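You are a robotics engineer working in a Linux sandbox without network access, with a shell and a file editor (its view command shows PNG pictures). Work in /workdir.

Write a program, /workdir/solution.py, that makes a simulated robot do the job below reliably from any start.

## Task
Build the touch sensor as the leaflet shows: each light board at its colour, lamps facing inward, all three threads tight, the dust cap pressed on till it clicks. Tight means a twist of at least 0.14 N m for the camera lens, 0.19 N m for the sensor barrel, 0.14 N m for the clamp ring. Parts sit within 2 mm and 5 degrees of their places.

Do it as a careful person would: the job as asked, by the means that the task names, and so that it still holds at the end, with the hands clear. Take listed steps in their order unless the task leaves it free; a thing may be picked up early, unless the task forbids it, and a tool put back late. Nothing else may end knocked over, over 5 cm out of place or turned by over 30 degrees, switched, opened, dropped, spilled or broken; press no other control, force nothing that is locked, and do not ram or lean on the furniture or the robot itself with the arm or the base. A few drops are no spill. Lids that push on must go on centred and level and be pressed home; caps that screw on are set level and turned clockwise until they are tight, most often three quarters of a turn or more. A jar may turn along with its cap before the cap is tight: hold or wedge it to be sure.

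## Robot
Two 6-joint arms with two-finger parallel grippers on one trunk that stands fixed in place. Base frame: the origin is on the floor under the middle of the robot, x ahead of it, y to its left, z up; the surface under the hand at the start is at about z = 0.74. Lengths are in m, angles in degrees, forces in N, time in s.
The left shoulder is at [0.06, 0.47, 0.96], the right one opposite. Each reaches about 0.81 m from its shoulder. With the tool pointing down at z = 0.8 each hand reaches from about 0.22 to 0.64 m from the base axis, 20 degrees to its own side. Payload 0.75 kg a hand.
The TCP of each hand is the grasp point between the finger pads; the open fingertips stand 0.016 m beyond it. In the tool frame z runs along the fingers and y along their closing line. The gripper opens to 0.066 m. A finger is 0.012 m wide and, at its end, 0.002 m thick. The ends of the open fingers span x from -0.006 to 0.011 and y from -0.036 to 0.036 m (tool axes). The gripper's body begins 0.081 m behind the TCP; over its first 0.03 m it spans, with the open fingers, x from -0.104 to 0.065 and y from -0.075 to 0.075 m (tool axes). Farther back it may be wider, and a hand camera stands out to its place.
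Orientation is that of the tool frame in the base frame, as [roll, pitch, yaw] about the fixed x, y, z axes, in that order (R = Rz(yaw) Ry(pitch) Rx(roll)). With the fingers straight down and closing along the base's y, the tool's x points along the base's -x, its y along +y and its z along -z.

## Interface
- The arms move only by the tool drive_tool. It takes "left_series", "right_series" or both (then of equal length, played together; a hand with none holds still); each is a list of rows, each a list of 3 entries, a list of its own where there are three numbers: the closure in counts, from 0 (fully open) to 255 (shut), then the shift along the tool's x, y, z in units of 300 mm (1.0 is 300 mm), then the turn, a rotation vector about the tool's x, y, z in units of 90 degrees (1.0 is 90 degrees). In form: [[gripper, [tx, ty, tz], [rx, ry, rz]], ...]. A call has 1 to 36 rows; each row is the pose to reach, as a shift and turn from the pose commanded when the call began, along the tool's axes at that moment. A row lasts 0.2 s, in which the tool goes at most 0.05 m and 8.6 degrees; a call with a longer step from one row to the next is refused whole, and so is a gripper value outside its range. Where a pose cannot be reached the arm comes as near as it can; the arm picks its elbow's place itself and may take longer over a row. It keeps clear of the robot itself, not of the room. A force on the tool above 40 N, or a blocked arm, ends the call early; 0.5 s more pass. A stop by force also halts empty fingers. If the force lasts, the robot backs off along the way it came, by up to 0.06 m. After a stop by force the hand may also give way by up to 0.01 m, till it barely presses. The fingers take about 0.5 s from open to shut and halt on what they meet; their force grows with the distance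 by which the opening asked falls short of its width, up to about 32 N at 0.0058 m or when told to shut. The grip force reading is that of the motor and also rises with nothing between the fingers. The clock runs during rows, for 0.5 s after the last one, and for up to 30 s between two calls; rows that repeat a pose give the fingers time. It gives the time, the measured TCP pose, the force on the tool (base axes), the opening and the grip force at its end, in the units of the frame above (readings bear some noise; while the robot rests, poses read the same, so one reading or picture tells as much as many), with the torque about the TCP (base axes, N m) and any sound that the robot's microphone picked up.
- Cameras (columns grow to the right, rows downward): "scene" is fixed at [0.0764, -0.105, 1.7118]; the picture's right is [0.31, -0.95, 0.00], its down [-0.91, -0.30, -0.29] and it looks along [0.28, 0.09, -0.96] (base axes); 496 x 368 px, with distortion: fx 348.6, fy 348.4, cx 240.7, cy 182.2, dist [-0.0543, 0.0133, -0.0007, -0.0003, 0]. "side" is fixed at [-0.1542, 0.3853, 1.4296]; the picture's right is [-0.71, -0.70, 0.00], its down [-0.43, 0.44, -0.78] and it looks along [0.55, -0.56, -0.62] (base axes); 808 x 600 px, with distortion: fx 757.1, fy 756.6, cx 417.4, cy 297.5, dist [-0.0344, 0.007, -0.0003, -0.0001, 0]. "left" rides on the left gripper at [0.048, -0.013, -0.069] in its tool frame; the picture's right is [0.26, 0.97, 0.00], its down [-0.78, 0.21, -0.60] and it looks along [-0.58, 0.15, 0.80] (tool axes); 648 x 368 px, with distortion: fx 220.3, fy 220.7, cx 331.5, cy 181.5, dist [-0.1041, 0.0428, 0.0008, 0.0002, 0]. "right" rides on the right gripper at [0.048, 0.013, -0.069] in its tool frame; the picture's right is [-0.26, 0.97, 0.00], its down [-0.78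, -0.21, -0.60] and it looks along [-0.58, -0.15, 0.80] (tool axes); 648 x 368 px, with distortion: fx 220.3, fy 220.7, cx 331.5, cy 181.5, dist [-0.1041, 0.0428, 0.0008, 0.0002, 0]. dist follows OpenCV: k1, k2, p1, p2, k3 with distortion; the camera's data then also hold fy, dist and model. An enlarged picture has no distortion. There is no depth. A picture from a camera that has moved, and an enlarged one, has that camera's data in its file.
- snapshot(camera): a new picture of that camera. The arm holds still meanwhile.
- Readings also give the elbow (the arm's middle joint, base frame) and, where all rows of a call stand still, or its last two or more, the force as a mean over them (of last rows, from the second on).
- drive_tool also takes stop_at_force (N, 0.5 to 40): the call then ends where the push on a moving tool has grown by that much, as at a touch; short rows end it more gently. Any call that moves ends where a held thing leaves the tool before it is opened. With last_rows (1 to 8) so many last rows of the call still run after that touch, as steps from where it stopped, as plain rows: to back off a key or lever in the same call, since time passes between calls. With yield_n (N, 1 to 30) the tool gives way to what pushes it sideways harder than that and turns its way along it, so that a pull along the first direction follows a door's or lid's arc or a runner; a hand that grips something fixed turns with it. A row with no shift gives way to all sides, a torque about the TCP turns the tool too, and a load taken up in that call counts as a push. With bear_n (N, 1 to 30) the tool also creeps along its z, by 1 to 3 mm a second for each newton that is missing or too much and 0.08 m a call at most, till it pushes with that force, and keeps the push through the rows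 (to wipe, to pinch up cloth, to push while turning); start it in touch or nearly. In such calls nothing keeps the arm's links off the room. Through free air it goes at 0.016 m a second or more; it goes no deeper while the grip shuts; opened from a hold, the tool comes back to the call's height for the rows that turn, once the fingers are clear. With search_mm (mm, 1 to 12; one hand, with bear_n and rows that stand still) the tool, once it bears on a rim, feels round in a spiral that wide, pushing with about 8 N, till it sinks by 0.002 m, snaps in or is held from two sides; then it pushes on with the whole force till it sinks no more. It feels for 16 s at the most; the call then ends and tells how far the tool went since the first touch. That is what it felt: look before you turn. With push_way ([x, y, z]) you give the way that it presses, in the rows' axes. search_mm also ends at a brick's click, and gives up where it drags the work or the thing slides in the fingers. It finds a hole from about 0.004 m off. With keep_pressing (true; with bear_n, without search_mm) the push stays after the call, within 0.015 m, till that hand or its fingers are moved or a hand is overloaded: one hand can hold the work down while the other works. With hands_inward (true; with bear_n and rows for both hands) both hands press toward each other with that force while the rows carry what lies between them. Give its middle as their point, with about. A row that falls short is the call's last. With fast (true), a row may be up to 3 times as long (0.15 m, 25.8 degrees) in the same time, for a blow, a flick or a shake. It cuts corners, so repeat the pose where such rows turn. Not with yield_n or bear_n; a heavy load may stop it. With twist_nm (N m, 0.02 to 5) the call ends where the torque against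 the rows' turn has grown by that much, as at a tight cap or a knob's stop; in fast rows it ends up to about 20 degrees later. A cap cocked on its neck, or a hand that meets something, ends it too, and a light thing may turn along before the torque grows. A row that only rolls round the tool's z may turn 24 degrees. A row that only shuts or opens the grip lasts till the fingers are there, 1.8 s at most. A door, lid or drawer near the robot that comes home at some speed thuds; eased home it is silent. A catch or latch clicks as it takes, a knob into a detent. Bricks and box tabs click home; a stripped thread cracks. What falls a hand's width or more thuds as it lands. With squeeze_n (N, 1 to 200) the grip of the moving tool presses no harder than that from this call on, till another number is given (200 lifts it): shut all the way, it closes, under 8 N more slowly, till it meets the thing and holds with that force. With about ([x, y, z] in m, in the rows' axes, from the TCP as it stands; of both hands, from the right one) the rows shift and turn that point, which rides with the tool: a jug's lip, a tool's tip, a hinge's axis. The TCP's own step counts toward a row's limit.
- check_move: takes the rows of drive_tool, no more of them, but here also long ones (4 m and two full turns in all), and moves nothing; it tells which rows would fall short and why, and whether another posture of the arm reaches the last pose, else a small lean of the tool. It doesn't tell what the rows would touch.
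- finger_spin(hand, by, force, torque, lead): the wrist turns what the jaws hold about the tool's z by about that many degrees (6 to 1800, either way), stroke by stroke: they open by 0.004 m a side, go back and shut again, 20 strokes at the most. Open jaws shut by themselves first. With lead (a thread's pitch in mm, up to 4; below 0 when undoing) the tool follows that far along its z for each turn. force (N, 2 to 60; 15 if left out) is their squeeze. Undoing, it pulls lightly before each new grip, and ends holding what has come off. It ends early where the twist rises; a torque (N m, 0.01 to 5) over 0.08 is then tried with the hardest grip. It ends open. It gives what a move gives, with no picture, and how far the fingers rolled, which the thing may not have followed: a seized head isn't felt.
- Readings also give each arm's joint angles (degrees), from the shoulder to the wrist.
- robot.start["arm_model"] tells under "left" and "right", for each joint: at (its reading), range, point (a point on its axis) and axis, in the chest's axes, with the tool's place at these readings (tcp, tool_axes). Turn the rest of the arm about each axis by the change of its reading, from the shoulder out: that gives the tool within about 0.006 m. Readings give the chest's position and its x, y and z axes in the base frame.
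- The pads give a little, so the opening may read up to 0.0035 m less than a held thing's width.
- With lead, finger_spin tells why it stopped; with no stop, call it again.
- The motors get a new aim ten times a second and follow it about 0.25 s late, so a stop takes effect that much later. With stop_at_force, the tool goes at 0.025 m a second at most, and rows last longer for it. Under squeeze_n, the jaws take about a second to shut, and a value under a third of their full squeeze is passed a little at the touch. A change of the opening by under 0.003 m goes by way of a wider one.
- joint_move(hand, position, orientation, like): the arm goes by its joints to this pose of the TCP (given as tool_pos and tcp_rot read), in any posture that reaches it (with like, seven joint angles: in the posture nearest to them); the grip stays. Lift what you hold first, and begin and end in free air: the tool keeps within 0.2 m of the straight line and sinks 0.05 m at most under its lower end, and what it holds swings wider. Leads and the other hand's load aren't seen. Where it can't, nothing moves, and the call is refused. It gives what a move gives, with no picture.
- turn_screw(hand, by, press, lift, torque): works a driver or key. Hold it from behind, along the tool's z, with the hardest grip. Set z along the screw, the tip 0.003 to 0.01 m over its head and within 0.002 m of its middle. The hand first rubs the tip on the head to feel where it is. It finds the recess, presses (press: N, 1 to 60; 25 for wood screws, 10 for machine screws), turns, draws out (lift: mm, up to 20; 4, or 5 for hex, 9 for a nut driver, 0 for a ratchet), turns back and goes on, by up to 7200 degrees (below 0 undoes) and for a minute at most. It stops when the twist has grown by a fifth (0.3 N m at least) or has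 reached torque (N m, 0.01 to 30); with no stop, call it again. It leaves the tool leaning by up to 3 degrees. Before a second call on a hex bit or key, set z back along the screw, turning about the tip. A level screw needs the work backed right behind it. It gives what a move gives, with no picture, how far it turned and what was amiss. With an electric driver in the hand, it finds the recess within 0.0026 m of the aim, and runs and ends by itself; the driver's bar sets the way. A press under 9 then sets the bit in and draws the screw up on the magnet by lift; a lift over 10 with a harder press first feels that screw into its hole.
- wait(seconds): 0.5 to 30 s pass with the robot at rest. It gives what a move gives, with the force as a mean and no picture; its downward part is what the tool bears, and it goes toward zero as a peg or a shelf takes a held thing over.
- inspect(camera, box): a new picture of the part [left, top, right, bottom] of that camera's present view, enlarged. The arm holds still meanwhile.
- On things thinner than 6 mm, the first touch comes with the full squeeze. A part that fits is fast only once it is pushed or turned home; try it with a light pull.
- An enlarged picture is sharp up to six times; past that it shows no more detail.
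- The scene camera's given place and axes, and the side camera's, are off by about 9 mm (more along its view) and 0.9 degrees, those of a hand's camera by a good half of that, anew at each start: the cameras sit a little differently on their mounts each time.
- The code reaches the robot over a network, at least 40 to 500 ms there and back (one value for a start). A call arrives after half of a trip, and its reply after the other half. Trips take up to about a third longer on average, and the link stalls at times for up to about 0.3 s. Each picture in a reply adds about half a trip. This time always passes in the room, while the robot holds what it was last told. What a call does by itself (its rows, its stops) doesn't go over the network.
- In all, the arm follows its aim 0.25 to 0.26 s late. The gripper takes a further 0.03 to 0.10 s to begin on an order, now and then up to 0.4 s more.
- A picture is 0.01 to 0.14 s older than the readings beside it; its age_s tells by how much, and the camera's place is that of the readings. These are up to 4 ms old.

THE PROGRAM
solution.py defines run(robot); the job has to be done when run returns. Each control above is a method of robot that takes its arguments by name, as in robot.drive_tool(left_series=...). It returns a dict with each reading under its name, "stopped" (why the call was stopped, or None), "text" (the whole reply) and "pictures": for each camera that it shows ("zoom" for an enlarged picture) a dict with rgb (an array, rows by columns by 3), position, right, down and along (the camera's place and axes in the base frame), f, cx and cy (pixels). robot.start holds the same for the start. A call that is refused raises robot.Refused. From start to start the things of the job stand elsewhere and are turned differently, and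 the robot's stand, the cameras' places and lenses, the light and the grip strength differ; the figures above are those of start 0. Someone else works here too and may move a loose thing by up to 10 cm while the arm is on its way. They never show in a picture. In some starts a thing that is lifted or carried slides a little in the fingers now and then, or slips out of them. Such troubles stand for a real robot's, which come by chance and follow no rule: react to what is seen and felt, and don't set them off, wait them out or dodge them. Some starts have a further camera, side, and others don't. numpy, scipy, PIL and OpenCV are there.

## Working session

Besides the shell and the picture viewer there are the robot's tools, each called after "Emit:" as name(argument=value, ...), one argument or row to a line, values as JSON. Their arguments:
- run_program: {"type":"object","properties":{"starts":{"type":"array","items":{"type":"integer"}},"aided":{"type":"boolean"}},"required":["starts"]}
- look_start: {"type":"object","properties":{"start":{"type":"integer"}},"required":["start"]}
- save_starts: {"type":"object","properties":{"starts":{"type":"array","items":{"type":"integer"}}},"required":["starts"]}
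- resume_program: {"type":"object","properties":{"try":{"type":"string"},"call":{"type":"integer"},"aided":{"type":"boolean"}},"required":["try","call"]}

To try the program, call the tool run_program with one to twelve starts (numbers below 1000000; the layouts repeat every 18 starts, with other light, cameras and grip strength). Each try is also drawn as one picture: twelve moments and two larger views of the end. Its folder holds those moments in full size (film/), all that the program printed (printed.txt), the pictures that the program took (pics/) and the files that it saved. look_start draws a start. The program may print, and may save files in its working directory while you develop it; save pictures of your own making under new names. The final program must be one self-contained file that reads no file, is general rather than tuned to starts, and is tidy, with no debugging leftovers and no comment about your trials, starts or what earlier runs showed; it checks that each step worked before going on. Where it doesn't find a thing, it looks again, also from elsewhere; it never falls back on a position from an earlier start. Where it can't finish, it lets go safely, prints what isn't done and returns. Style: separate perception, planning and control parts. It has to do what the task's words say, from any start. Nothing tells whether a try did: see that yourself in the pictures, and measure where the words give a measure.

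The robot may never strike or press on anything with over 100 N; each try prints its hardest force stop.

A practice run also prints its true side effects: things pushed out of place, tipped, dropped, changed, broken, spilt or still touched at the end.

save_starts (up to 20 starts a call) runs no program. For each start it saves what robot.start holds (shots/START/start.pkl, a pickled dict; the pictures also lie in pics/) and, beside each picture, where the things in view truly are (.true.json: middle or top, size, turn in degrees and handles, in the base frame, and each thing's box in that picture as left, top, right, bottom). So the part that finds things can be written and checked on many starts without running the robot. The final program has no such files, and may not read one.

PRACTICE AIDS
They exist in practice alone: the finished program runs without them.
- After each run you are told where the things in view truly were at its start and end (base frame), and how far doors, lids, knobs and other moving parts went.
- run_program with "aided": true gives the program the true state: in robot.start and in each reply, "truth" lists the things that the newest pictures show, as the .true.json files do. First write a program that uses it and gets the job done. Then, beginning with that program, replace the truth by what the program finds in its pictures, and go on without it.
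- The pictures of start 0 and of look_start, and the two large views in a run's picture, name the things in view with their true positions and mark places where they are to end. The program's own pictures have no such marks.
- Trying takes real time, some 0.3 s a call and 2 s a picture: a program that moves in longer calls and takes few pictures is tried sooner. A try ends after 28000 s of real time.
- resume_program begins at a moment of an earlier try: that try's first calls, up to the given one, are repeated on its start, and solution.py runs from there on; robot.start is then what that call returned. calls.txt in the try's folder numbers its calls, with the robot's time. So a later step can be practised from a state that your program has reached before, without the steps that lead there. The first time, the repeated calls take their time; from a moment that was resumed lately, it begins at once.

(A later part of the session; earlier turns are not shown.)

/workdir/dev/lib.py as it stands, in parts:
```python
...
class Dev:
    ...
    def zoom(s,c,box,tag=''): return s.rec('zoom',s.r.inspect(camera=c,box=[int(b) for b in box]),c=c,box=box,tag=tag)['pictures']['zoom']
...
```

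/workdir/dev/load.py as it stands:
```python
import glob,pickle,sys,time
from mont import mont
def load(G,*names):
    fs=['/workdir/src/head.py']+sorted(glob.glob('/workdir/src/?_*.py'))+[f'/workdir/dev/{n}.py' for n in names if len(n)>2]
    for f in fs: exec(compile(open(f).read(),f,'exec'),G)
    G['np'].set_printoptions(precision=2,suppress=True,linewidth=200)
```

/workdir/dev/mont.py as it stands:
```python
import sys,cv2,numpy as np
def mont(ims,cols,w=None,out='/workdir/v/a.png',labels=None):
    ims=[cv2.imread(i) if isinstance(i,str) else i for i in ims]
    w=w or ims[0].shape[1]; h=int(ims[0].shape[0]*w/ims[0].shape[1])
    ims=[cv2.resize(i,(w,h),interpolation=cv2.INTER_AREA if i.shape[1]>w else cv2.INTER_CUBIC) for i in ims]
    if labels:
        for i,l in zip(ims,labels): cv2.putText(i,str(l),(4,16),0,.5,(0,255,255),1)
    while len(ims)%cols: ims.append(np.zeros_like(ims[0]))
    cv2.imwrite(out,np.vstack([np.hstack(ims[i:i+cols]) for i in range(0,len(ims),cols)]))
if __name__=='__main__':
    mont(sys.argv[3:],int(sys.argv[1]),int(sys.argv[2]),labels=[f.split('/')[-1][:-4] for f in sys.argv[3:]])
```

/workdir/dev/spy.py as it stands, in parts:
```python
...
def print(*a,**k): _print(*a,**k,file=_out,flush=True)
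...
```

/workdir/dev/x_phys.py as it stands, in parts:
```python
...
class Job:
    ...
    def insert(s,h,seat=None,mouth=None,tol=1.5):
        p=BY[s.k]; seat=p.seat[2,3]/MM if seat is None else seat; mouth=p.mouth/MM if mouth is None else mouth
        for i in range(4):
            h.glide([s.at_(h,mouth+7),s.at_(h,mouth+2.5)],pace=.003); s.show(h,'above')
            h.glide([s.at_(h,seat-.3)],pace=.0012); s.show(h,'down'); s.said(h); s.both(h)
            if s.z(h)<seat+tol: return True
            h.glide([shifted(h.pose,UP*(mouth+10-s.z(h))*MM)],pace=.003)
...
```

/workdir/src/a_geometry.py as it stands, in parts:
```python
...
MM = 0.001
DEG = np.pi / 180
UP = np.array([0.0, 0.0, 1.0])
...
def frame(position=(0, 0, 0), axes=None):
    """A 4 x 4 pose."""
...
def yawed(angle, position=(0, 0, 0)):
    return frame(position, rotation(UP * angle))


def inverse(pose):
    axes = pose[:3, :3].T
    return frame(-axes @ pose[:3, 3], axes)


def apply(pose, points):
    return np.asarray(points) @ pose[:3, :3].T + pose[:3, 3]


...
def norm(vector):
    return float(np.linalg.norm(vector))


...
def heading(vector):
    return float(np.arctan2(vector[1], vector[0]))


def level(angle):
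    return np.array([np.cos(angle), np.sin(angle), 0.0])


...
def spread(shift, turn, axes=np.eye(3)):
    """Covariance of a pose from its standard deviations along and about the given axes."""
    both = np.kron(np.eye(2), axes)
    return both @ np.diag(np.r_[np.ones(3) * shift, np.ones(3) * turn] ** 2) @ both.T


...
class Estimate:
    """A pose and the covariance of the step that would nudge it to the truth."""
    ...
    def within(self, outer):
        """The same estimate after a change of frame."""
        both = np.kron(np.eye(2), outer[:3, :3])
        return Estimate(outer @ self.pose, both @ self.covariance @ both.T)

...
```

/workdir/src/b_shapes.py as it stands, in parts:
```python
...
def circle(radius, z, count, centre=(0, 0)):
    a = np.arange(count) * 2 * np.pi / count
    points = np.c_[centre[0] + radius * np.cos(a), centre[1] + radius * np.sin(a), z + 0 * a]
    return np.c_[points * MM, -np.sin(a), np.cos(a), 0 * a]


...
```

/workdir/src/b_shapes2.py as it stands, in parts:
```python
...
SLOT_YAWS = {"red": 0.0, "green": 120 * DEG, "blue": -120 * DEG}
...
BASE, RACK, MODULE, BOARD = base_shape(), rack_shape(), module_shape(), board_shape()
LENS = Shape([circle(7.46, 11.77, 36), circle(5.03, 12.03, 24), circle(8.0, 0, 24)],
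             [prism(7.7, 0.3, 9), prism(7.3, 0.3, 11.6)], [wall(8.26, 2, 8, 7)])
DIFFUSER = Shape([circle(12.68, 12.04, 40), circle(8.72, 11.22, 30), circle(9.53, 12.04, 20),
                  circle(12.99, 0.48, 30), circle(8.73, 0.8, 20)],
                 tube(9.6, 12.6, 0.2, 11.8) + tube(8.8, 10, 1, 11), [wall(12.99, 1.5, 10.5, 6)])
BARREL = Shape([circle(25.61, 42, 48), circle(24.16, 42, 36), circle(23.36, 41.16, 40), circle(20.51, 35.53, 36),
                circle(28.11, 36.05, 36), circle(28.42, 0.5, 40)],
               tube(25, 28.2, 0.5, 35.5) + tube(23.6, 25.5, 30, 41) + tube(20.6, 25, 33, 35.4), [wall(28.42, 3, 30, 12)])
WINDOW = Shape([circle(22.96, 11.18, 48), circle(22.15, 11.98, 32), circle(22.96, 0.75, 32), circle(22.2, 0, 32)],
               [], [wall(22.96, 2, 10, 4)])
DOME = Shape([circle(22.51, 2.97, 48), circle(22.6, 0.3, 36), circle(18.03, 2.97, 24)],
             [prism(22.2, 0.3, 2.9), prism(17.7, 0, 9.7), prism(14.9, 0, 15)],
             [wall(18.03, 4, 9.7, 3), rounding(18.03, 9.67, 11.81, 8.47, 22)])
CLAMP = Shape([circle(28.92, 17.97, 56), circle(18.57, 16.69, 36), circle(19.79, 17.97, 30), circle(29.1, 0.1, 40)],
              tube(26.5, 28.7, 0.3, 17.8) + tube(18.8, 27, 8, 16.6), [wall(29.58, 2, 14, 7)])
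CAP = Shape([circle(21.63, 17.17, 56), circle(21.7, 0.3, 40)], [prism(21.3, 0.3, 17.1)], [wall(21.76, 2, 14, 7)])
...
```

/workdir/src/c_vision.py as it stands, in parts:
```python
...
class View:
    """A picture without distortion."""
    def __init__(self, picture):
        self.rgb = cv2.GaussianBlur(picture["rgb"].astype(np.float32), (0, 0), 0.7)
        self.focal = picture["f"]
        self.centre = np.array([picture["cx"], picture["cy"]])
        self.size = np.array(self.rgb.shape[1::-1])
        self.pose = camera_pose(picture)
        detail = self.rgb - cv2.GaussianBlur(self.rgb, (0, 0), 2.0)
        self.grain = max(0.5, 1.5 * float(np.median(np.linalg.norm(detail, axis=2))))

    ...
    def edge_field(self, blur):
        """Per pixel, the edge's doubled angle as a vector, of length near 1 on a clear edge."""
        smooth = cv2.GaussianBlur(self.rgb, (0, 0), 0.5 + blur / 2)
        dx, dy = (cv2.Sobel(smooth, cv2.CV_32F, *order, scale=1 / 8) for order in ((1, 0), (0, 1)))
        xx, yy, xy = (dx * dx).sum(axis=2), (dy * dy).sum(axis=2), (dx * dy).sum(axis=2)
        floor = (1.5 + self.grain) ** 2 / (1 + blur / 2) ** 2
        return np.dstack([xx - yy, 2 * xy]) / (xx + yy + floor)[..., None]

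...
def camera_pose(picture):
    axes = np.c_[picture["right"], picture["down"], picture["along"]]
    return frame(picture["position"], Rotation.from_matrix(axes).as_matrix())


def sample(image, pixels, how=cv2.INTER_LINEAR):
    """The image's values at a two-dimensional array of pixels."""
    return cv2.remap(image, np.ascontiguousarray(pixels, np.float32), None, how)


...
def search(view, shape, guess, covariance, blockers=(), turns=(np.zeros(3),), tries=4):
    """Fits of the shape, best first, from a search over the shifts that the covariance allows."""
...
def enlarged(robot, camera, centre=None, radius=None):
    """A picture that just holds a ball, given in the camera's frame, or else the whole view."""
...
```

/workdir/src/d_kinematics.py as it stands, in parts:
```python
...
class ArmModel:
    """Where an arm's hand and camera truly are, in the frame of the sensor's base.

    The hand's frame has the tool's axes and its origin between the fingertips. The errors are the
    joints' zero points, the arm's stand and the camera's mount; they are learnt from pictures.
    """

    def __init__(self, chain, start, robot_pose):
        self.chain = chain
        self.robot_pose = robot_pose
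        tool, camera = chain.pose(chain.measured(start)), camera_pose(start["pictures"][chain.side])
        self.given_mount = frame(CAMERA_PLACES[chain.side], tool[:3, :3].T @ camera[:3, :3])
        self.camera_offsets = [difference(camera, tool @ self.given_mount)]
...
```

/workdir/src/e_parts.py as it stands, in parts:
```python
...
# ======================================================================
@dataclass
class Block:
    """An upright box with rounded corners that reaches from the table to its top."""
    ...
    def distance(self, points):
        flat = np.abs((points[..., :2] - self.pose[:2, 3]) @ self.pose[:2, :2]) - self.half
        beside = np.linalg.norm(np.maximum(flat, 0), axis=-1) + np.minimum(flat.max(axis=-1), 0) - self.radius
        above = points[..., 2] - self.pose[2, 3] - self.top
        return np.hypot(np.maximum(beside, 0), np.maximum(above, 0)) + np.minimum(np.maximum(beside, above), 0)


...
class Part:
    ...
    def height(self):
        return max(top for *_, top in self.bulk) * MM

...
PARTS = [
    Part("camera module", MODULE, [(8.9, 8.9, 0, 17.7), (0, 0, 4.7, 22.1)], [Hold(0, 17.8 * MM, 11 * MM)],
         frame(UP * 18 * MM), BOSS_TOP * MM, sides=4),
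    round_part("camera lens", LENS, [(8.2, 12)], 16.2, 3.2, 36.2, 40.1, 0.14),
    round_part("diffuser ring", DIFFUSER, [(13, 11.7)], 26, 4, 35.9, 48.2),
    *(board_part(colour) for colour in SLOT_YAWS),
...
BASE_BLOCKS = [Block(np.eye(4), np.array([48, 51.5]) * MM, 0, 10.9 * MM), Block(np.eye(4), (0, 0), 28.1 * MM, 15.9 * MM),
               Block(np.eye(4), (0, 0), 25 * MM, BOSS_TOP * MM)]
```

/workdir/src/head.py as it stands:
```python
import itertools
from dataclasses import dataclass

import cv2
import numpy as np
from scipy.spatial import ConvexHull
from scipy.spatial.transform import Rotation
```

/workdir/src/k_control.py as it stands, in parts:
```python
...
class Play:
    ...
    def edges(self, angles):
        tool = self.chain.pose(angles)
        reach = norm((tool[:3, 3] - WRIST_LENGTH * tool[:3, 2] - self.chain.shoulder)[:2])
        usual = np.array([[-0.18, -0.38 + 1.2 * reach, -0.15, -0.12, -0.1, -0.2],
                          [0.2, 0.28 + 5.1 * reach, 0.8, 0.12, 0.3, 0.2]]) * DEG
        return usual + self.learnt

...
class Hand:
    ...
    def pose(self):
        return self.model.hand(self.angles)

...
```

View /workdir/v/a.png

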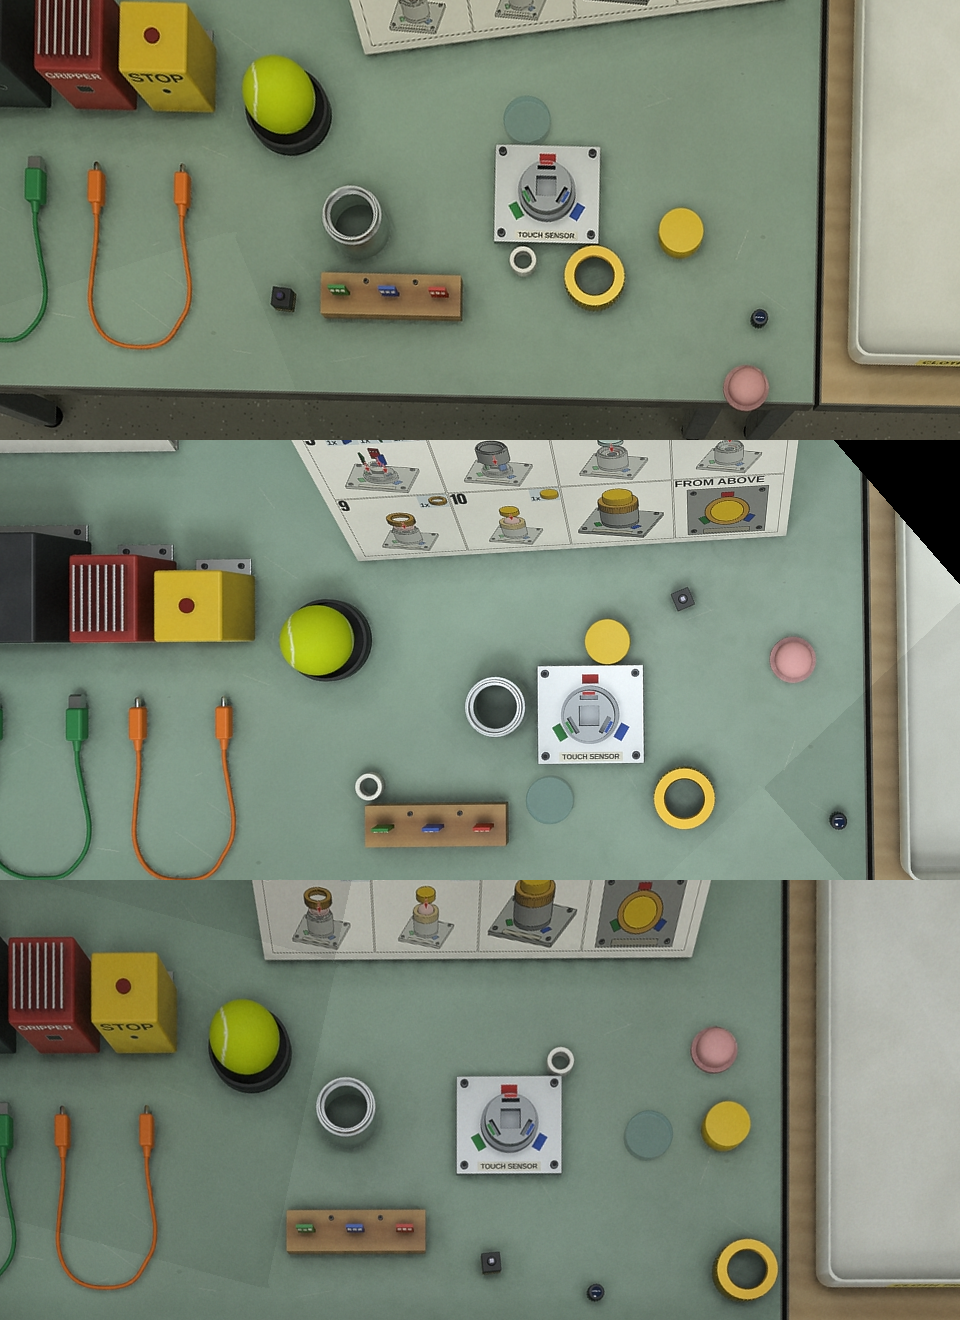

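```bash
cd /workdir; cat > src/c_vision2.py <<'E'
# ======================================================================
# Perception: the whole table, from the scene camera
# ======================================================================
TABLE_HEIGHT = 0.74
NEAR_CORNER, FAR_CORNER = np.array([0.22, -0.46]), np.array([0.76, 0.5])


def seen_from_above(tiles):
    """One picture, straight down at a millimetre a pixel, from views that share their place."""
    eye = tiles[0].pose[:3, 3]
    xs, ys = (np.arange(far, near, -MM) for near, far in zip(NEAR_CORNER, FAR_CORNER))
    ground = np.stack(np.meshgrid(xs, ys, [TABLE_HEIGHT], indexing="ij"), axis=-1)[:, :, 0]
    total, weights = np.zeros(ground.shape), np.full(ground.shape[:2], 1e-6)
    for tile in tiles:
        pixels = tile.pixels(apply(inverse(tile.pose), ground))
        weight = np.clip(np.minimum(pixels, tile.size - 1 - pixels).min(axis=-1) - 2, 0, 60)
        total += weight[..., None] * sample(tile.raw, pixels, cv2.INTER_CUBIC)
        weights += weight
    cy, cx = (FAR_CORNER - eye[:2]) / MM
    return View({"rgb": total / weights[..., None], "position": eye, "right": (0, -1, 0), "down": (-1, 0, 0),
                 "along": -UP, "f": (eye[2] - TABLE_HEIGHT) / MM, "cx": cx, "cy": cy})
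E
python3 - <<'E'
import re
p='/workdir/src/c_vision.py'; s=open(p).read()
s=s.replace('''        self.rgb = cv2.GaussianBlur(picture["rgb"].astype(np.float32), (0, 0), 0.7)
''','''        self.raw = picture["rgb"].astype(np.float32)
        self.rgb = cv2.GaussianBlur(self.raw, (0, 0), 0.7)
''')
open(p,'w').write(s)
E
cat > dev/sv.py <<'E'
import json,re,glob
def pic(f):
    d=json.load(open(f[:-4]+'.json')); d['rgb']=cv2.imread(f)[...,::-1].copy(); return d
def tiles_of(r):
    s=pic(r+'/pics/000_scene.png'); fs=sorted(glob.glob(r+'/pics/*zoom.png'))[:14]
    return [View(t) for t in map(pic,fs) if np.allclose(t['position'],s['position'])]
def truth_of(r):
    n=int(r.split('start')[-1])%18; T={}
    for f in glob.glob(f'/workdir/shots/{n}/pics/*.true.json'):
        for t in json.load(open(f))['things']: T[t['name']]=t
    return T
E
cat > /tmp/o.py <<'E'
import sys; sys.path.insert(0,'/workdir/dev')
from load import *
load(globals(),'sv')
F={'camera module':(0,6,17.8),'camera lens':(0,6,12),'diffuser ring':(10,12,12),'sensor barrel':(23,27.5,39),'clear window':(0,19,12),'gel dome':(0,14,14),'clamp ring':(21,27,18),'dust cap':(0,18,17),'base':(36,46,7.5),'rack':(8,17,15.6)}
out={k:[] for k in F}; SH={p.name:p.shape for p in PARTS}; SH['base']=BASE; SH['rack']=RACK
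for r in sorted(glob.glob('/workdir/runs/00[56]_start*')):
    v=seen_from_above(tiles_of(r)); T=truth_of(r); C=inverse(v.pose)
    tab=np.median(v.rgb[110:460,200:800].reshape(-1,3),axis=0); L=np.log((v.rgb+4)/(tab+4)).astype(np.float32)
    b=np.array(T['blue light board']['centre']); T['rack']=dict(centre=b,yaw=0); T['base']=dict(centre=b+[.107,-.15,0],yaw=0); off=np.zeros(3); line=''
    for k in ['base']+[k for k in F if k!='base']:
        if k not in T: continue
        P=yawed(T[k]['yaw']*DEG,np.r_[T[k]['centre'][:2],.74]+off); s=.015 if k=='base' else .004
        e=Estimate(P,spread(np.array([s,s,.004]),np.array([.5,.5,2])*DEG)).within(C); f=search(v,SH[k],e.pose,e.covariance)[0]; W=v.pose@f.pose
        if k=='base': off=W[:3,3]-P[:3,3]; line+=str((off/MM).round())
        a,b_,z=F[k]; pts=np.vstack([circle(x,z,24)[:,:3] for x in np.linspace(a,b_,4)]); c=np.median(sample(L,v.pixels(apply(f.pose,pts))[None])[0],axis=0)
        out[k].append([c.mean(),c[0]-c[1],c[2]-c[1],f.support]); line+=' %.0f'%(norm((W[:3,3]-P[:3,3])[:2])/MM)
    print(r[-7:],tab.round(),'%.1f'%v.grain,line)
for k,a in out.items(): a=np.array(a); print('%14s'%k,a.mean(0),a.min(0),a.max(0))
E
python3 /tmp/o.py
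```

```text
Traceback (most recent call last):
  File "/tmp/o.py", line 7, in <module>
    v=seen_from_above(tiles_of(r)); T=truth_of(r); C=inverse(v.pose)
                      ^^^^^^^^
NameError: name 'tiles_of' is not defined. Did you mean: 'tilt_of'?
```

```bash
cd /workdir; mv dev/sv.py dev/svy.py; sed -i "s/'sv'/'svy'/" /tmp/o.py; python3 /tmp/o.py
```

```text
_start0 [126. 143. 122.] 1.8 [2. 3. 5.] 3 5 4 3 5 2 5 1 1 3
_start1 [134. 155. 138.] 1.8 [-21.   8.  12.] 23 2 4 1 1 1 3 3 1 2
_start2 [149. 173. 158.] 1.7 [16.  1. -5.] 16 3 2 1 4 3 2 1 2 4
_start3 [114. 130. 115.] 2.0 [ 2. -7.  6.] 8 0 1 2 1 2 3 1 3 1
_start4 [ 96. 109.  92.] 1.1 [ 9.  6. 13.] 11 1 2 0 3 3 4 2 4 1
_start5 [110. 125. 110.] 2.6 [  4.  -4. -16.] 5 1 2 5 3 4 1 2 2 3
_start6 [129. 150. 134.] 2.5 [ 7. 12.  1.] 14 3 3 4 2 1 0 1 1 2
_start7 [114. 131. 115.] 2.8 [-2. 22. -5.] 22 2 3 1 4 3 2 2 3 1
_start8 [140. 161. 143.] 1.6 [-12.   3.  -6.] 13 2 1 1 1 2 2 2 1 4
start12 [147. 171. 157.] 1.3 [ 3. -5. -2.] 6 3 2 2 3 2 2 1 2 4
start13 [128. 139. 117.] 1.1 [10. 12. 11.] 16 2 0 1 1 2 1 1 1 3
start15 [136. 153. 136.] 3.3 [-23.  -9. -21.] 25 2 1 2 3 1 1 3 2 4
 camera module [-0.72  0.12  0.18  0.74] [-0.97  0.09  0.12  0.68] [-0.43  0.2   0.3   0.82]
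   camera lens [-0.82 -0.03  0.34  0.83] [-1.1  -0.12  0.19  0.7 ] [-0.58  0.05  0.54  0.88]
 diffuser ring [0.42 0.12 0.07 0.8 ] [0.36 0.11 0.06 0.77] [0.47 0.13 0.08 0.86]
 sensor barrel [0.18 0.09 0.1  0.75] [-0.18  0.07  0.05  0.69] [0.29 0.12 0.13 0.83]
  clear window [-0.02 -0.04  0.06  0.7 ] [-0.11 -0.07  0.05  0.53] [0.27 0.04 0.09 0.78]
      gel dome [0.19 0.4  0.1  0.82] [0.15 0.36 0.08 0.74] [0.22 0.42 0.11 0.86]
    clamp ring [ 0.11  0.28 -0.68  0.76] [-0.19  0.13 -0.8   0.69] [ 0.34  0.34 -0.34  0.8 ]
      dust cap [-0.02  0.27 -0.9   0.9 ] [-0.07  0.24 -1.07  0.85] [ 0.06  0.29 -0.75  0.95]
          base [0.43 0.11 0.11 0.85] [0.35 0.1  0.09 0.77] [0.51 0.12 0.13 0.89]
          rack [-0.26  0.35 -0.17  0.91] [-0.31  0.33 -0.22  0.7 ] [-0.22  0.37 -0.14  0.95]
```

```bash
cd /workdir; python3 - <<'E'
p='/workdir/src/e_parts.py'; s=open(p).read()
i=s.index('@dataclass\nclass Block'); j=s.index('@dataclass\nclass Hold')
blk=s[i:j]; s=s[:i]+s[j:]; open(p,'w').write(s)
p='/workdir/src/a_geometry.py'; s=open(p).read(); open(p,'w').write(s+'\n\n'+blk.rstrip()+'\n')
E
cat >> src/c_vision2.py <<'E'


@dataclass
class Face:
    """The top of a thing: a rounded rectangle, perhaps with a hole (mm), and its tint with its leeway."""
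    half: tuple
    radius: float
    hole: float
    height: float
    tint: tuple
    leeway: tuple

    def outside(self, yaw, pitch):
        """A square of pixels, with each one's distance in mm from the face's rim and from its middle."""
        steps = np.arange(0, norm(self.half) + self.radius + 16, pitch)
        steps = np.r_[steps[:0:-1], -steps] * MM
        points = np.stack(np.meshgrid(steps, steps, [0], indexing="ij"), axis=-1)[:, :, 0]
        rim = Block(yawed(yaw), np.array(self.half) * MM, self.radius * MM, 1.0).distance(points)
        return rim / MM, np.linalg.norm(points, axis=-1) / MM


FACES = {
    BASE: Face((45, 48), 0, 31, 7.5, (0.43, 0.11, 0.11), (0.2, 0.08, 0.08)),
    RACK: Face((18, 65), 0, 0, 15.6, (-0.26, 0.35, -0.17), (0.25, 0.1, 0.12)),
    MODULE: Face((0, 0), 9, 0, 14, (-0.95, 0.12, 0.15), (0.4, 0.2, 0.2)),
    LENS: Face((0, 0), 7.5, 0, 9, (-1.1, 0.03, 0.25), (0.5, 0.25, 0.3)),
    DIFFUSER: Face((0, 0), 12.5, 9, 12, (0.42, 0.12, 0.07), (0.25, 0.08, 0.08)),
    BARREL: Face((0, 0), 27.5, 22, 39, (0.12, 0.09, 0.1), (0.4, 0.07, 0.07)),
    WINDOW: Face((0, 0), 20, 0, 12, (0.0, -0.035, 0.065), (0.25, 0.06, 0.03)),
    DOME: Face((0, 0), 19, 0, 9, (0.1, 0.4, 0.1), (0.25, 0.12, 0.1)),
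    CLAMP: Face((0, 0), 28, 20, 18, (0.08, 0.27, -0.65), (0.4, 0.15, 0.3)),
    CAP: Face((0, 0), 20, 0, 17, (-0.02, 0.27, -0.9), (0.25, 0.15, 0.3)),
}
BOARD_TINTS = {"red": (0.8, 0.0), "green": (-0.4, -0.3), "blue": (-0.3, 0.6)}
RACK_SLOTS = [frame(np.array([0, y, 6.5]) * MM) for y in (-48, 0, 48)]


class Overview:
    """The table from above; poses are in the robot's frame.

    A tint is brightness, redness and blueness as logarithms, measured against the table's colour.
    """

    PITCH = 2

    def __init__(self, robot):
        to_camera = inverse(camera_pose(robot.start["pictures"]["scene"]))
        spots = itertools.product((0.35, 0.6), (-0.34, -0.11, 0.12, 0.35), (TABLE_HEIGHT,))
        self.view = seen_from_above([enlarged(robot, "scene", apply(to_camera, spot), 0.18) for spot in spots])
        self.to_camera = inverse(self.view.pose)
        middle = self.view.rgb[110:460, 200:800].reshape(-1, 3)
        red, green, blue = np.log((self.view.rgb + 4) / (np.median(middle, axis=0) + 4)).transpose(2, 0, 1)
        self.tints = np.dstack([(red + green + blue) / 3, red - green, blue - green])
        self.bare = self.likeness((-0.1, 0, 0), (0.35, 0.06, 0.05))

    def likeness(self, tint, leeway):
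        coarse = cv2.GaussianBlur(self.tints, (0, 0), 0.8)[::self.PITCH, ::self.PITCH]
        return np.exp(-0.5 * (((coarse - tint) / leeway) ** 2).sum(axis=2))

    def under(self, row, column, height=0.0):
        """The point of the table beneath what a coarse pixel shows at that height."""
        eye, seen = self.view.pose[:3, 3], FAR_CORNER - np.array([row, column]) * self.PITCH * MM
        return np.r_[seen + (eye[:2] - seen) * height / (eye[2] - TABLE_HEIGHT), TABLE_HEIGHT]

    def tint_at(self, points):
        return sample(self.tints, self.view.pixels(apply(self.to_camera, points))[None])[0]

    def patches(self, face, count):
        """The patches that best match a face and have bare table around them: score and position."""
        like, scores = self.likeness(face.tint, face.leeway), []
        for yaw in np.arange(0, 180, 10) * DEG if any(face.half) else (0,):
            rim, middle = face.outside(yaw, self.PITCH)
            on, around = (rim <= 0) & (middle >= face.hole), (rim > 5) & (rim < 14)
            within = middle < face.hole - 3 if 0 < face.hole < face.radius else np.zeros_like(on)
            kernel = on / on.sum() - around / around.sum() - 0.5 * within / max(within.sum(), 1)
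            scores.append(cv2.filter2D(like, -1, kernel) + 0.6 * cv2.filter2D(self.bare, -1, around / around.sum()))
        scores = np.max(scores, axis=0)
        for _ in range(count):
            row, column = np.unravel_index(scores.argmax(), scores.shape)
            yield scores[row, column], self.under(row, column, face.height * MM)
            cv2.circle(scores, (int(column), int(row)), int((min(face.half) + face.radius + 8) / self.PITCH), -1, -1)

    def candidates(self, shape, sides):
        """Where a thing may stand: score (about 2 where it is sure) and pose, the best first."""
        turns = [UP * yaw for yaw in np.arange(0, 360 / sides, 6) * DEG] if sides else [np.zeros(3)]
        covariance = spread(np.array([4, 4, 1]) * MM, np.array([0.3, 0.3, 500]) * DEG)
        found = []
        for score, position in self.patches(FACES[shape], 4):
            guess = Estimate(frame(position), covariance).within(self.to_camera)
            fit = search(self.view, shape, guess.pose, guess.covariance, turns=turns, tries=3)[0]
            pose = self.view.pose @ fit.pose
            found.append((score + fit.support, yawed(heading(pose[:3, 0]), np.r_[pose[:2, 3], TABLE_HEIGHT])))
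        return sorted(found, key=lambda candidate: -candidate[0])

    def base_facing(self, pose):
        """The base's pose, turned so that the coloured marks lie at their slots."""
        def misfit(turned):
            marks = apply(turned, [(level(yaw) * 34.5 + UP * 8) * MM for yaw in SLOT_YAWS.values()])
            return norm(self.tint_at(marks)[:, 1:] - [BOARD_TINTS[colour] for colour in SLOT_YAWS])
        return min((pose @ yawed(quarter * 90 * DEG) for quarter in range(4)), key=misfit)

    def rack_facing(self, pose):
        """The rack's pose, turned so that its dark screws lie behind the boards."""
        screws = np.array([(11.9, -24, 16.7), (11.9, 24, 16.7)]) * MM
        return min((pose, pose @ yawed(np.pi)), key=lambda turned: self.tint_at(apply(turned, screws))[:, 1].sum())

    def boards(self, rack, colours):
        """The slot of the rack in which the board of each colour stands."""
        points = np.array(list(itertools.product((-1.5, 0, 1.5), (-6, -2, 2, 6), (14, 19, 29)))) * MM
        misfits = []
        for slot in RACK_SLOTS:
            tints = self.tint_at(apply(rack @ slot, points))[:, 1:]
            misfits.append([np.percentile(np.linalg.norm(tints - BOARD_TINTS[c], axis=1), 25) for c in colours])
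        order = min(itertools.permutations(range(3), len(colours)),
                    key=lambda slots: sum(misfits[slot][i] for i, slot in enumerate(slots)))
        return {colour: rack @ RACK_SLOTS[slot] for colour, slot in zip(colours, order)}

    def clutter(self, known):
        """Blocks for what else stands on the table, each thing taken to be as high as it is wide."""
        free = cv2.morphologyEx((self.bare > 0.3).astype(np.uint8), cv2.MORPH_OPEN, np.ones((3, 3)))
        _, labels, sizes, _ = cv2.connectedComponentsWithStats(free)
        free = (labels == 1 + sizes[1:, cv2.CC_STAT_AREA].argmax()).astype(np.uint8)
        table = cv2.fillConvexPoly(np.zeros_like(free), cv2.convexHull(cv2.findNonZero(free)), 1)
        for thing in known:
            pixels = self.view.pixels(apply(self.to_camera, thing.corners(4 * MM))) / self.PITCH
            cv2.fillConvexPoly(free, cv2.convexHull(pixels.round().astype(np.int32)), 1)
        depth = cv2.distanceTransform(1 - free, cv2.DIST_L2, cv2.DIST_MASK_PRECISE) * table
        ridge = np.where(depth > cv2.dilate(depth, np.ones((5, 5))) - 1.6, depth, 0)
        blocks = []
        while ridge.max() * self.PITCH > 5 and len(blocks) < 80:
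            row, column = np.unravel_index(ridge.argmax(), ridge.shape)
            size = ridge[row, column] * self.PITCH * MM
            blocks.append(Block(frame(self.under(row, column)), (0, 0), 0.7 * size, min(2 * size, 0.26)))
            cv2.circle(ridge, (int(column), int(row)), int(0.7 * ridge[row, column]) + 2, 0, -1)
        return blocks
E
cat >> src/a_geometry.py <<'E'

    def corners(self, margin):
        """Points around its foot and its top, that far outside it."""
        rim = np.array([level(angle) for angle in (np.arange(16) + 0.5) * np.pi / 8])
        foot = rim * (self.radius + margin) + np.sign(rim) * np.r_[self.half, 0]
        return apply(self.pose, np.r_[foot, foot + UP * self.top])

    def within(self, outer):
        return Block(outer @ self.pose, self.half, self.radius, self.top)
E
cat > /tmp/o.py <<'E'
import sys; sys.path.insert(0,'/workdir/dev')
from load import *
load(globals(),'svy')
class R: pass
ims=[]
for r in sorted(glob.glob('/workdir/runs/00[56]_start*')):
    tiles=tiles_of(r); T=truth_of(r); rb=R(); rb.start={'pictures':{'scene':pic(r+'/pics/000_scene.png')}}
    it=iter(tiles+tiles); enlarged=lambda *a: next(it); t0=time.time()
    sfa=seen_from_above; seen_from_above=lambda t: sfa(tiles); O=Overview(rb); seen_from_above=sfa
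    c=O.candidates(BASE,2); B=O.base_facing(c[0][1]); c2=O.candidates(RACK,2); K=O.rack_facing(c2[0][1]); b=np.array(T['blue light board']['centre'])+[.107,-.15,0]; b[2]=.74
    line='base %.1f/%.1f %.0f rack %.1f/%.1f %.0f'%(c[0][0],c[1][0],heading(B[:3,0])/DEG,c2[0][0],c2[1][0],heading(K[:3,0])/DEG)+' '+''.join(str(int(round(apply(inverse(K),v[:3,3])[1]/.048))+1) for v in O.boards(K,['red','blue','green']).values())
    known=[k.within(B) for k in BASE_BLOCKS]+[Block(K,(.02,.068),0,.02)]
    for p in PARTS:
        if p.sides==1: continue
        c=O.candidates(p.shape,p.sides); known+=p.blocks(c[0][1]); e=norm((apply(inverse(B),c[0][1][:3,3])-(np.array(T[p.name]['centre'])-b))[:2])/MM if p.name in T else -1
        line+=' %s %.1f/%.1f %.0f'%(p.name.split()[-1][:1],c[0][0],c[1][0],e)
    cl=O.clutter(known); print(r[-7:],line,len(cl),'%.1fs'%(time.time()-t0))
    im=np.ascontiguousarray(O.view.rgb[...,::-1].clip(0,255).astype(np.uint8))
    for k in cl: cv2.circle(im,tuple(int(x) for x in O.view.pixels(apply(O.to_camera,k.pose[:3,3]))),int(k.radius/MM),(255,0,255),2)
    ims.append(cv2.resize(im,(432,243),interpolation=cv2.INTER_AREA))
cv2.imwrite('/workdir/v/a.png',np.vstack([np.hstack(ims[i:i+3]) for i in range(0,12,3)]))
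E
python3 /tmp/o.py
```

```text
_start0 base 2.0/0.8 -1 rack 1.8/1.5 -1 012 m 1.9/1.6 3 l 2.1/1.6 1 r 2.0/1.0 1 b 1.9/0.7 3 w 1.7/0.8 3 d 2.1/0.7 1 r 2.1/0.7 1 c 2.4/0.7 1 31 3.6s
_start1 base 1.9/1.0 1 rack 1.7/1.5 1 012 m 1.8/1.6 3 l 2.0/1.5 5 r 2.1/1.4 4 b 2.0/1.0 3 w 1.9/0.8 3 d 2.2/0.7 4 r 2.0/0.6 2 c 2.2/0.9 2 34 3.6s
_start2 base 2.1/1.1 -1 rack 2.0/1.6 -1 012 m 2.0/1.6 1 l 2.0/1.7 1 r 1.8/0.8 1 b 1.6/1.0 2 w 1.9/0.7 1 d 2.2/0.8 1 r 2.2/0.7 2 c 2.3/0.9 1 43 3.6s
_start3 base 2.1/0.9 0 rack 2.0/1.6 0 012 m 2.0/1.6 0 l 1.9/1.6 1 r 2.1/1.3 3 b 2.0/0.9 2 w 1.8/0.8 3 d 2.1/0.7 5 r 1.9/0.9 4 c 2.3/1.1 4 29 3.7s
_start4 base 2.0/1.1 1 rack 1.7/1.5 1 012 m 2.0/1.7 3 l 2.1/1.6 3 r 2.3/0.8 2 b 1.7/1.0 2 w 1.9/0.8 6 d 2.0/0.7 6 r 1.9/1.0 3 c 2.1/1.1 5 29 3.5s
_start5 base 1.9/0.9 -0 rack 2.1/1.6 -0 012 m 2.0/1.5 3 l 1.8/1.6 2 r 2.2/1.3 6 b 1.7/0.9 2 w 0.8/0.7 312 d 2.0/0.8 5 r 2.0/0.9 3 c 2.1/0.9 3 31 3.6s
_start6 base 2.1/0.8 -1 rack 1.9/1.6 -1 012 m 1.9/1.6 3 l 2.0/1.6 2 r 2.2/1.4 2 b 2.0/0.9 2 w 1.4/0.7 2 d 2.2/0.7 1 r 2.0/0.6 1 c 2.3/1.4 1 22 3.6s
_start7 base 2.1/0.9 1 rack 2.1/1.6 1 012 m 2.1/1.7 2 l 2.0/1.6 2 r 2.2/0.7 2 b 1.8/0.7 2 w 1.9/0.7 1 d 2.0/0.7 1 r 2.1/0.7 1 c 2.3/0.7 0 21 3.5s
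_start8 base 2.1/1.0 -1 rack 2.0/1.6 -0 012 m 2.0/1.7 1 l 2.0/1.6 2 r 2.2/0.9 1 b 2.0/0.8 2 w 1.9/0.7 1 d 2.1/0.7 2 r 2.1/0.8 1 c 2.3/0.7 1 30 3.6s
start12 base 2.1/0.9 -1 rack 2.1/1.6 -1 012 m 2.0/1.7 1 l 2.0/1.7 2 r 2.1/0.8 1 b 2.0/1.0 1 w 2.0/0.7 0 d 2.3/0.9 1 r 1.9/0.9 1 c 2.3/1.4 2 31 3.7s
start13 base 2.0/0.9 -0 rack 1.8/1.6 0 012 m 2.0/1.5 5 l 2.0/1.6 2 r 2.2/0.7 2 b 1.9/1.0 4 w 1.7/0.7 2 d 2.1/0.9 2 r 1.8/0.9 2 c 2.2/1.1 2 21 3.8s
start15 base 1.9/0.9 -0 rack 1.8/1.5 -0 012 m 2.1/1.6 5 l 2.0/1.6 4 r 2.1/0.6 5 b 2.0/0.9 8 w 1.9/0.8 3 d 2.1/0.7 5 r 1.4/0.9 4 c 2.0/1.4 3 25 4.0s
```

View /workdir/v/a.png

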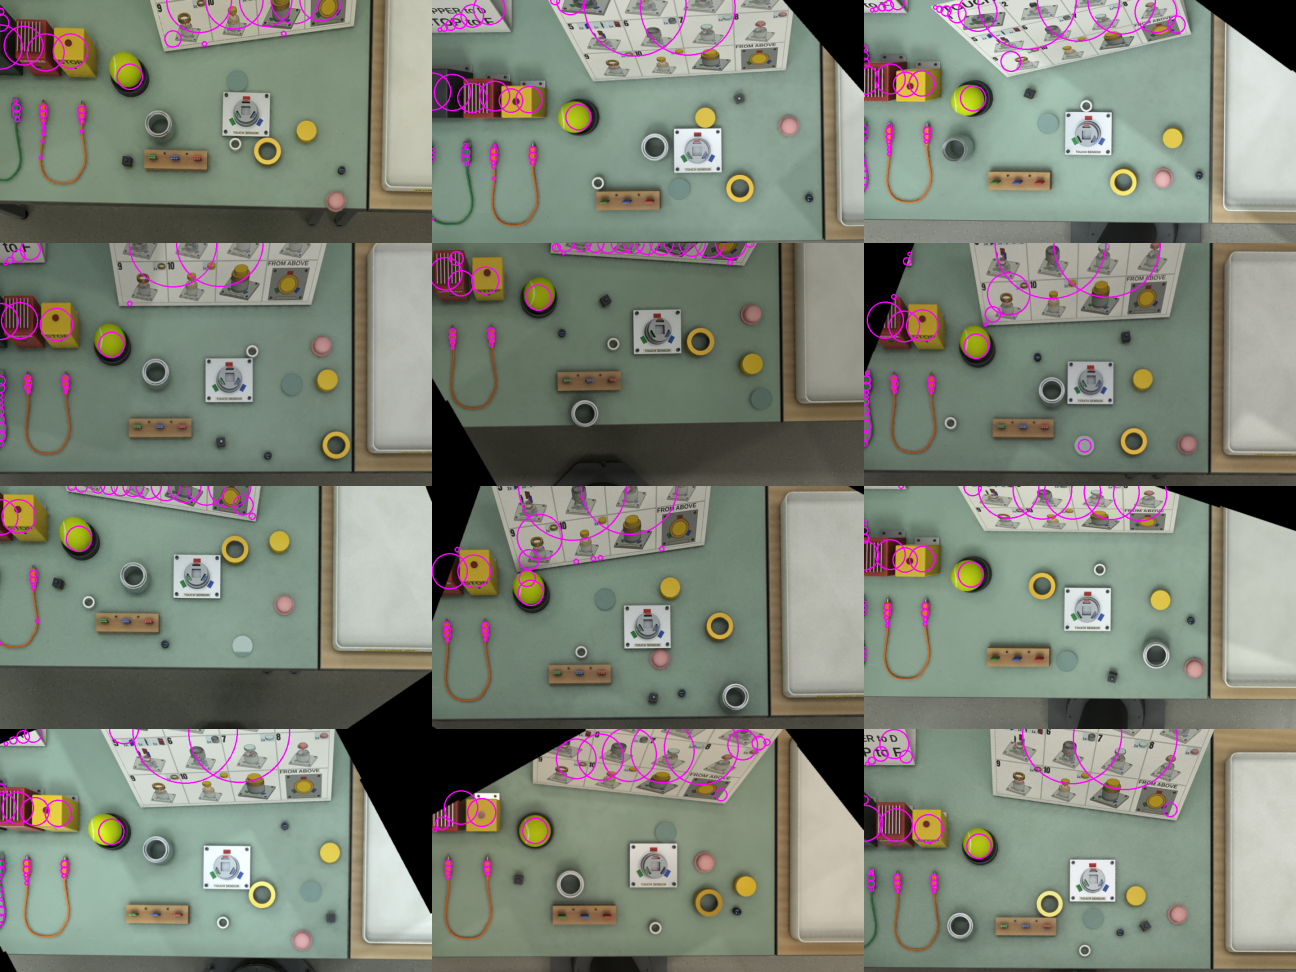

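```bash
cd /workdir; python3 - <<'E'
p='/workdir/src/c_vision2.py'; s=open(p).read()
s=s.replace("np.array([0.22, -0.46]), np.array([0.76, 0.5])","np.array([0.22, -0.46]), np.array([0.82, 0.5])")
s=s.replace("self.view.rgb[110:460, 200:800]","self.view.rgb[170:520, 200:800]")
s=s.replace("(0.0, -0.035, 0.065), (0.25, 0.06, 0.03)","(0.06, -0.015, 0.07), (0.3, 0.08, 0.03)")
s=s.replace('''        self.bare = self.likeness((-0.1, 0, 0), (0.35, 0.06, 0.05))
''','''        self.bare = self.likeness((-0.1, 0, 0), (0.35, 0.06, 0.05))
        self.edges = self.view.edge_field(2)[::self.PITCH, ::self.PITCH]
''')
s=s.replace('''            scores.append(cv2.filter2D(like, -1, kernel) + 0.6 * cv2.filter2D(self.bare, -1, around / around.sum()))
''','''            score = cv2.filter2D(like, -1, kernel) + 0.6 * cv2.filter2D(self.bare, -1, around / around.sum())
            down, across = np.gradient(rim / self.PITCH)
            border = np.abs(rim - 2) < 1.5
            for i, doubled in enumerate((across ** 2 - down ** 2, 2 * across * down)):
                score += 0.4 * cv2.filter2D(self.edges[..., i].copy(), -1, doubled * border / border.sum())
            scores.append(score)
''')
i=s.index('    def clutter(self, known):')
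s=s[:i]+'''    def clutter(self, known):
        """Heights, on the coarse pixels, of what else stands on the table: as high as it is wide."""
        free = cv2.morphologyEx((self.bare > 0.3).astype(np.uint8), cv2.MORPH_OPEN, np.ones((3, 3)))
        _, labels, sizes, _ = cv2.connectedComponentsWithStats(free)
        free = (labels == 1 + sizes[1:, cv2.CC_STAT_AREA].argmax()).astype(np.uint8)
        table = cv2.fillConvexPoly(np.zeros_like(free), cv2.convexHull(cv2.findNonZero(free)), 1)
        table_and_beyond = np.maximum.accumulate(table[::-1])[::-1]
        for thing in known:
            pixels = self.view.pixels(apply(self.to_camera, thing.corners(4 * MM))) / self.PITCH
            cv2.fillConvexPoly(free, cv2.convexHull(pixels.round().astype(np.int32)), 1)
        taken = (1 - free) * table_and_beyond
        depth = cv2.distanceTransform(taken, cv2.DIST_L2, cv2.DIST_MASK_PRECISE) * self.PITCH * MM
        size = cv2.dilate(depth, cv2.getStructuringElement(cv2.MORPH_ELLIPSE, (21, 21)))
        return np.minimum(4 * depth, 2 * size) * (size > 5 * MM)


class Relief:
    """An obstacle made of heights over the coarse pixels of an overview."""

    CELL = 2 * Overview.PITCH * MM

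    def __init__(self, heights, to_robot):
        self.to_robot = to_robot
        levels = np.arange(0, 0.36, self.CELL)
        free = levels >= np.minimum(heights[::2, ::2, None], 0.27)
        self.field = ndimage.distance_transform_edt(free, sampling=self.CELL).astype(np.float32)

    def distance(self, points):
        x, y, z = np.moveaxis(apply(self.to_robot, points), -1, 0)
        cells = np.array([FAR_CORNER[0] - x, FAR_CORNER[1] - y, z - TABLE_HEIGHT]) / self.CELL
        return ndimage.map_coordinates(self.field, cells.reshape(3, -1), order=1, mode="nearest").reshape(np.shape(x))
'''
open(p,'w').write(s)
p='/workdir/src/head.py'; s=open(p).read(); s=s.replace("from scipy.spatial import ConvexHull","from scipy import ndimage\nfrom scipy.spatial import ConvexHull"); open(p,'w').write(s)
p='/tmp/o.py'; s=open(p).read()
s=s.replace("print(r[-7:],line,len(cl),","Relief(cl,B); print(r[-7:],line,")
i=s.index("    for k in cl:"); j=s.index("    ims.append")
s=s[:i]+"    h=cv2.resize(cl,im.shape[1::-1]); im[(h>0)&((h/.02).astype(int)%2==0)]=(255,0,255)\n"+s[j:]
open(p,'w').write(s)
E
python3 /tmp/o.py
```

```text
_start0 base 2.3/1.0 -1 rack 2.1/1.7 -1 012 m 2.2/2.0 3 l 2.4/1.8 1 r 2.3/1.5 1 b 2.3/1.1 2 w 1.8/1.3 3 d 2.4/1.4 1 r 2.5/1.4 1 c 2.8/1.4 1 5.1s
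_start1 base 2.3/1.1 1 rack 2.0/1.6 1 012 m 2.1/2.0 3 l 2.4/1.9 5 r 2.5/1.5 4 b 2.4/1.3 2 w 2.0/1.5 3 d 2.5/1.4 4 r 2.3/1.5 2 c 2.6/1.6 2 4.9s
_start2 base 2.4/1.0 -1 rack 2.3/1.8 -1 012 m 2.3/2.0 1 l 2.4/2.0 1 r 2.1/1.4 1 b 1.9/1.3 2 w 2.1/1.4 1 d 2.5/1.4 1 r 2.6/1.2 2 c 2.6/1.7 1 4.9s
_start3 base 2.4/0.9 0 rack 2.3/1.8 0 012 m 2.3/2.0 0 l 2.3/1.8 1 r 2.5/1.4 3 b 2.4/1.2 2 w 1.9/1.4 4 d 2.4/1.4 5 r 2.3/1.4 4 c 2.7/1.6 4 4.9s
_start4 base 2.3/1.0 1 rack 2.0/1.7 1 012 m 2.2/2.1 3 l 2.5/1.9 3 r 2.6/1.5 2 b 2.0/1.3 2 w 2.1/1.5 6 d 2.4/1.4 6 r 2.3/1.3 3 c 2.5/1.6 5 5.0s
_start5 base 2.3/1.0 -0 rack 2.4/1.8 -0 012 m 2.3/1.9 3 l 2.2/1.9 2 r 2.6/1.3 6 b 2.1/1.1 2 w 1.8/1.3 5 d 2.4/1.5 5 r 2.4/1.3 3 c 2.5/1.8 3 5.1s
_start6 base 2.5/0.9 -1 rack 2.2/1.7 -1 012 m 2.1/2.0 3 l 2.4/1.8 2 r 2.6/1.4 2 b 2.4/1.2 2 w 2.0/1.4 2 d 2.6/1.5 1 r 2.4/1.4 1 c 2.7/1.7 1 4.7s
_start7 base 2.5/0.8 1 rack 2.5/1.8 1 012 m 2.4/2.1 2 l 2.4/1.8 2 r 2.5/1.4 2 b 2.2/1.1 2 w 2.0/1.3 1 d 2.4/1.2 1 r 2.4/1.3 1 c 2.7/1.6 0 4.6s
_start8 base 2.5/1.1 -1 rack 2.3/1.8 -0 012 m 2.3/2.0 1 l 2.4/1.8 2 r 2.5/1.4 1 b 2.3/1.2 2 w 2.1/1.5 1 d 2.4/1.4 2 r 2.5/1.4 1 c 2.7/1.8 1 4.6s
start12 base 2.5/1.0 -1 rack 2.4/1.8 -1 012 m 2.4/2.1 1 l 2.4/2.0 2 r 2.5/1.4 1 b 2.4/1.3 1 w 2.1/1.6 0 d 2.6/1.5 1 r 2.3/1.3 1 c 2.7/1.7 2 4.6s
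start13 base 2.3/1.1 -0 rack 2.1/1.8 0 012 m 2.3/1.9 5 l 2.3/1.9 2 r 2.6/1.5 2 b 2.3/1.3 2 w 1.9/1.5 2 d 2.4/1.4 2 r 2.2/1.5 2 c 2.6/1.6 2 4.7s
start15 base 2.3/1.0 -0 rack 2.2/1.6 -0 012 m 2.4/2.0 5 l 2.3/1.9 4 r 2.5/1.4 5 b 2.4/1.1 8 w 2.0/1.3 3 d 2.4/1.4 5 r 1.7/1.4 4 c 2.4/1.7 3 4.8s
```

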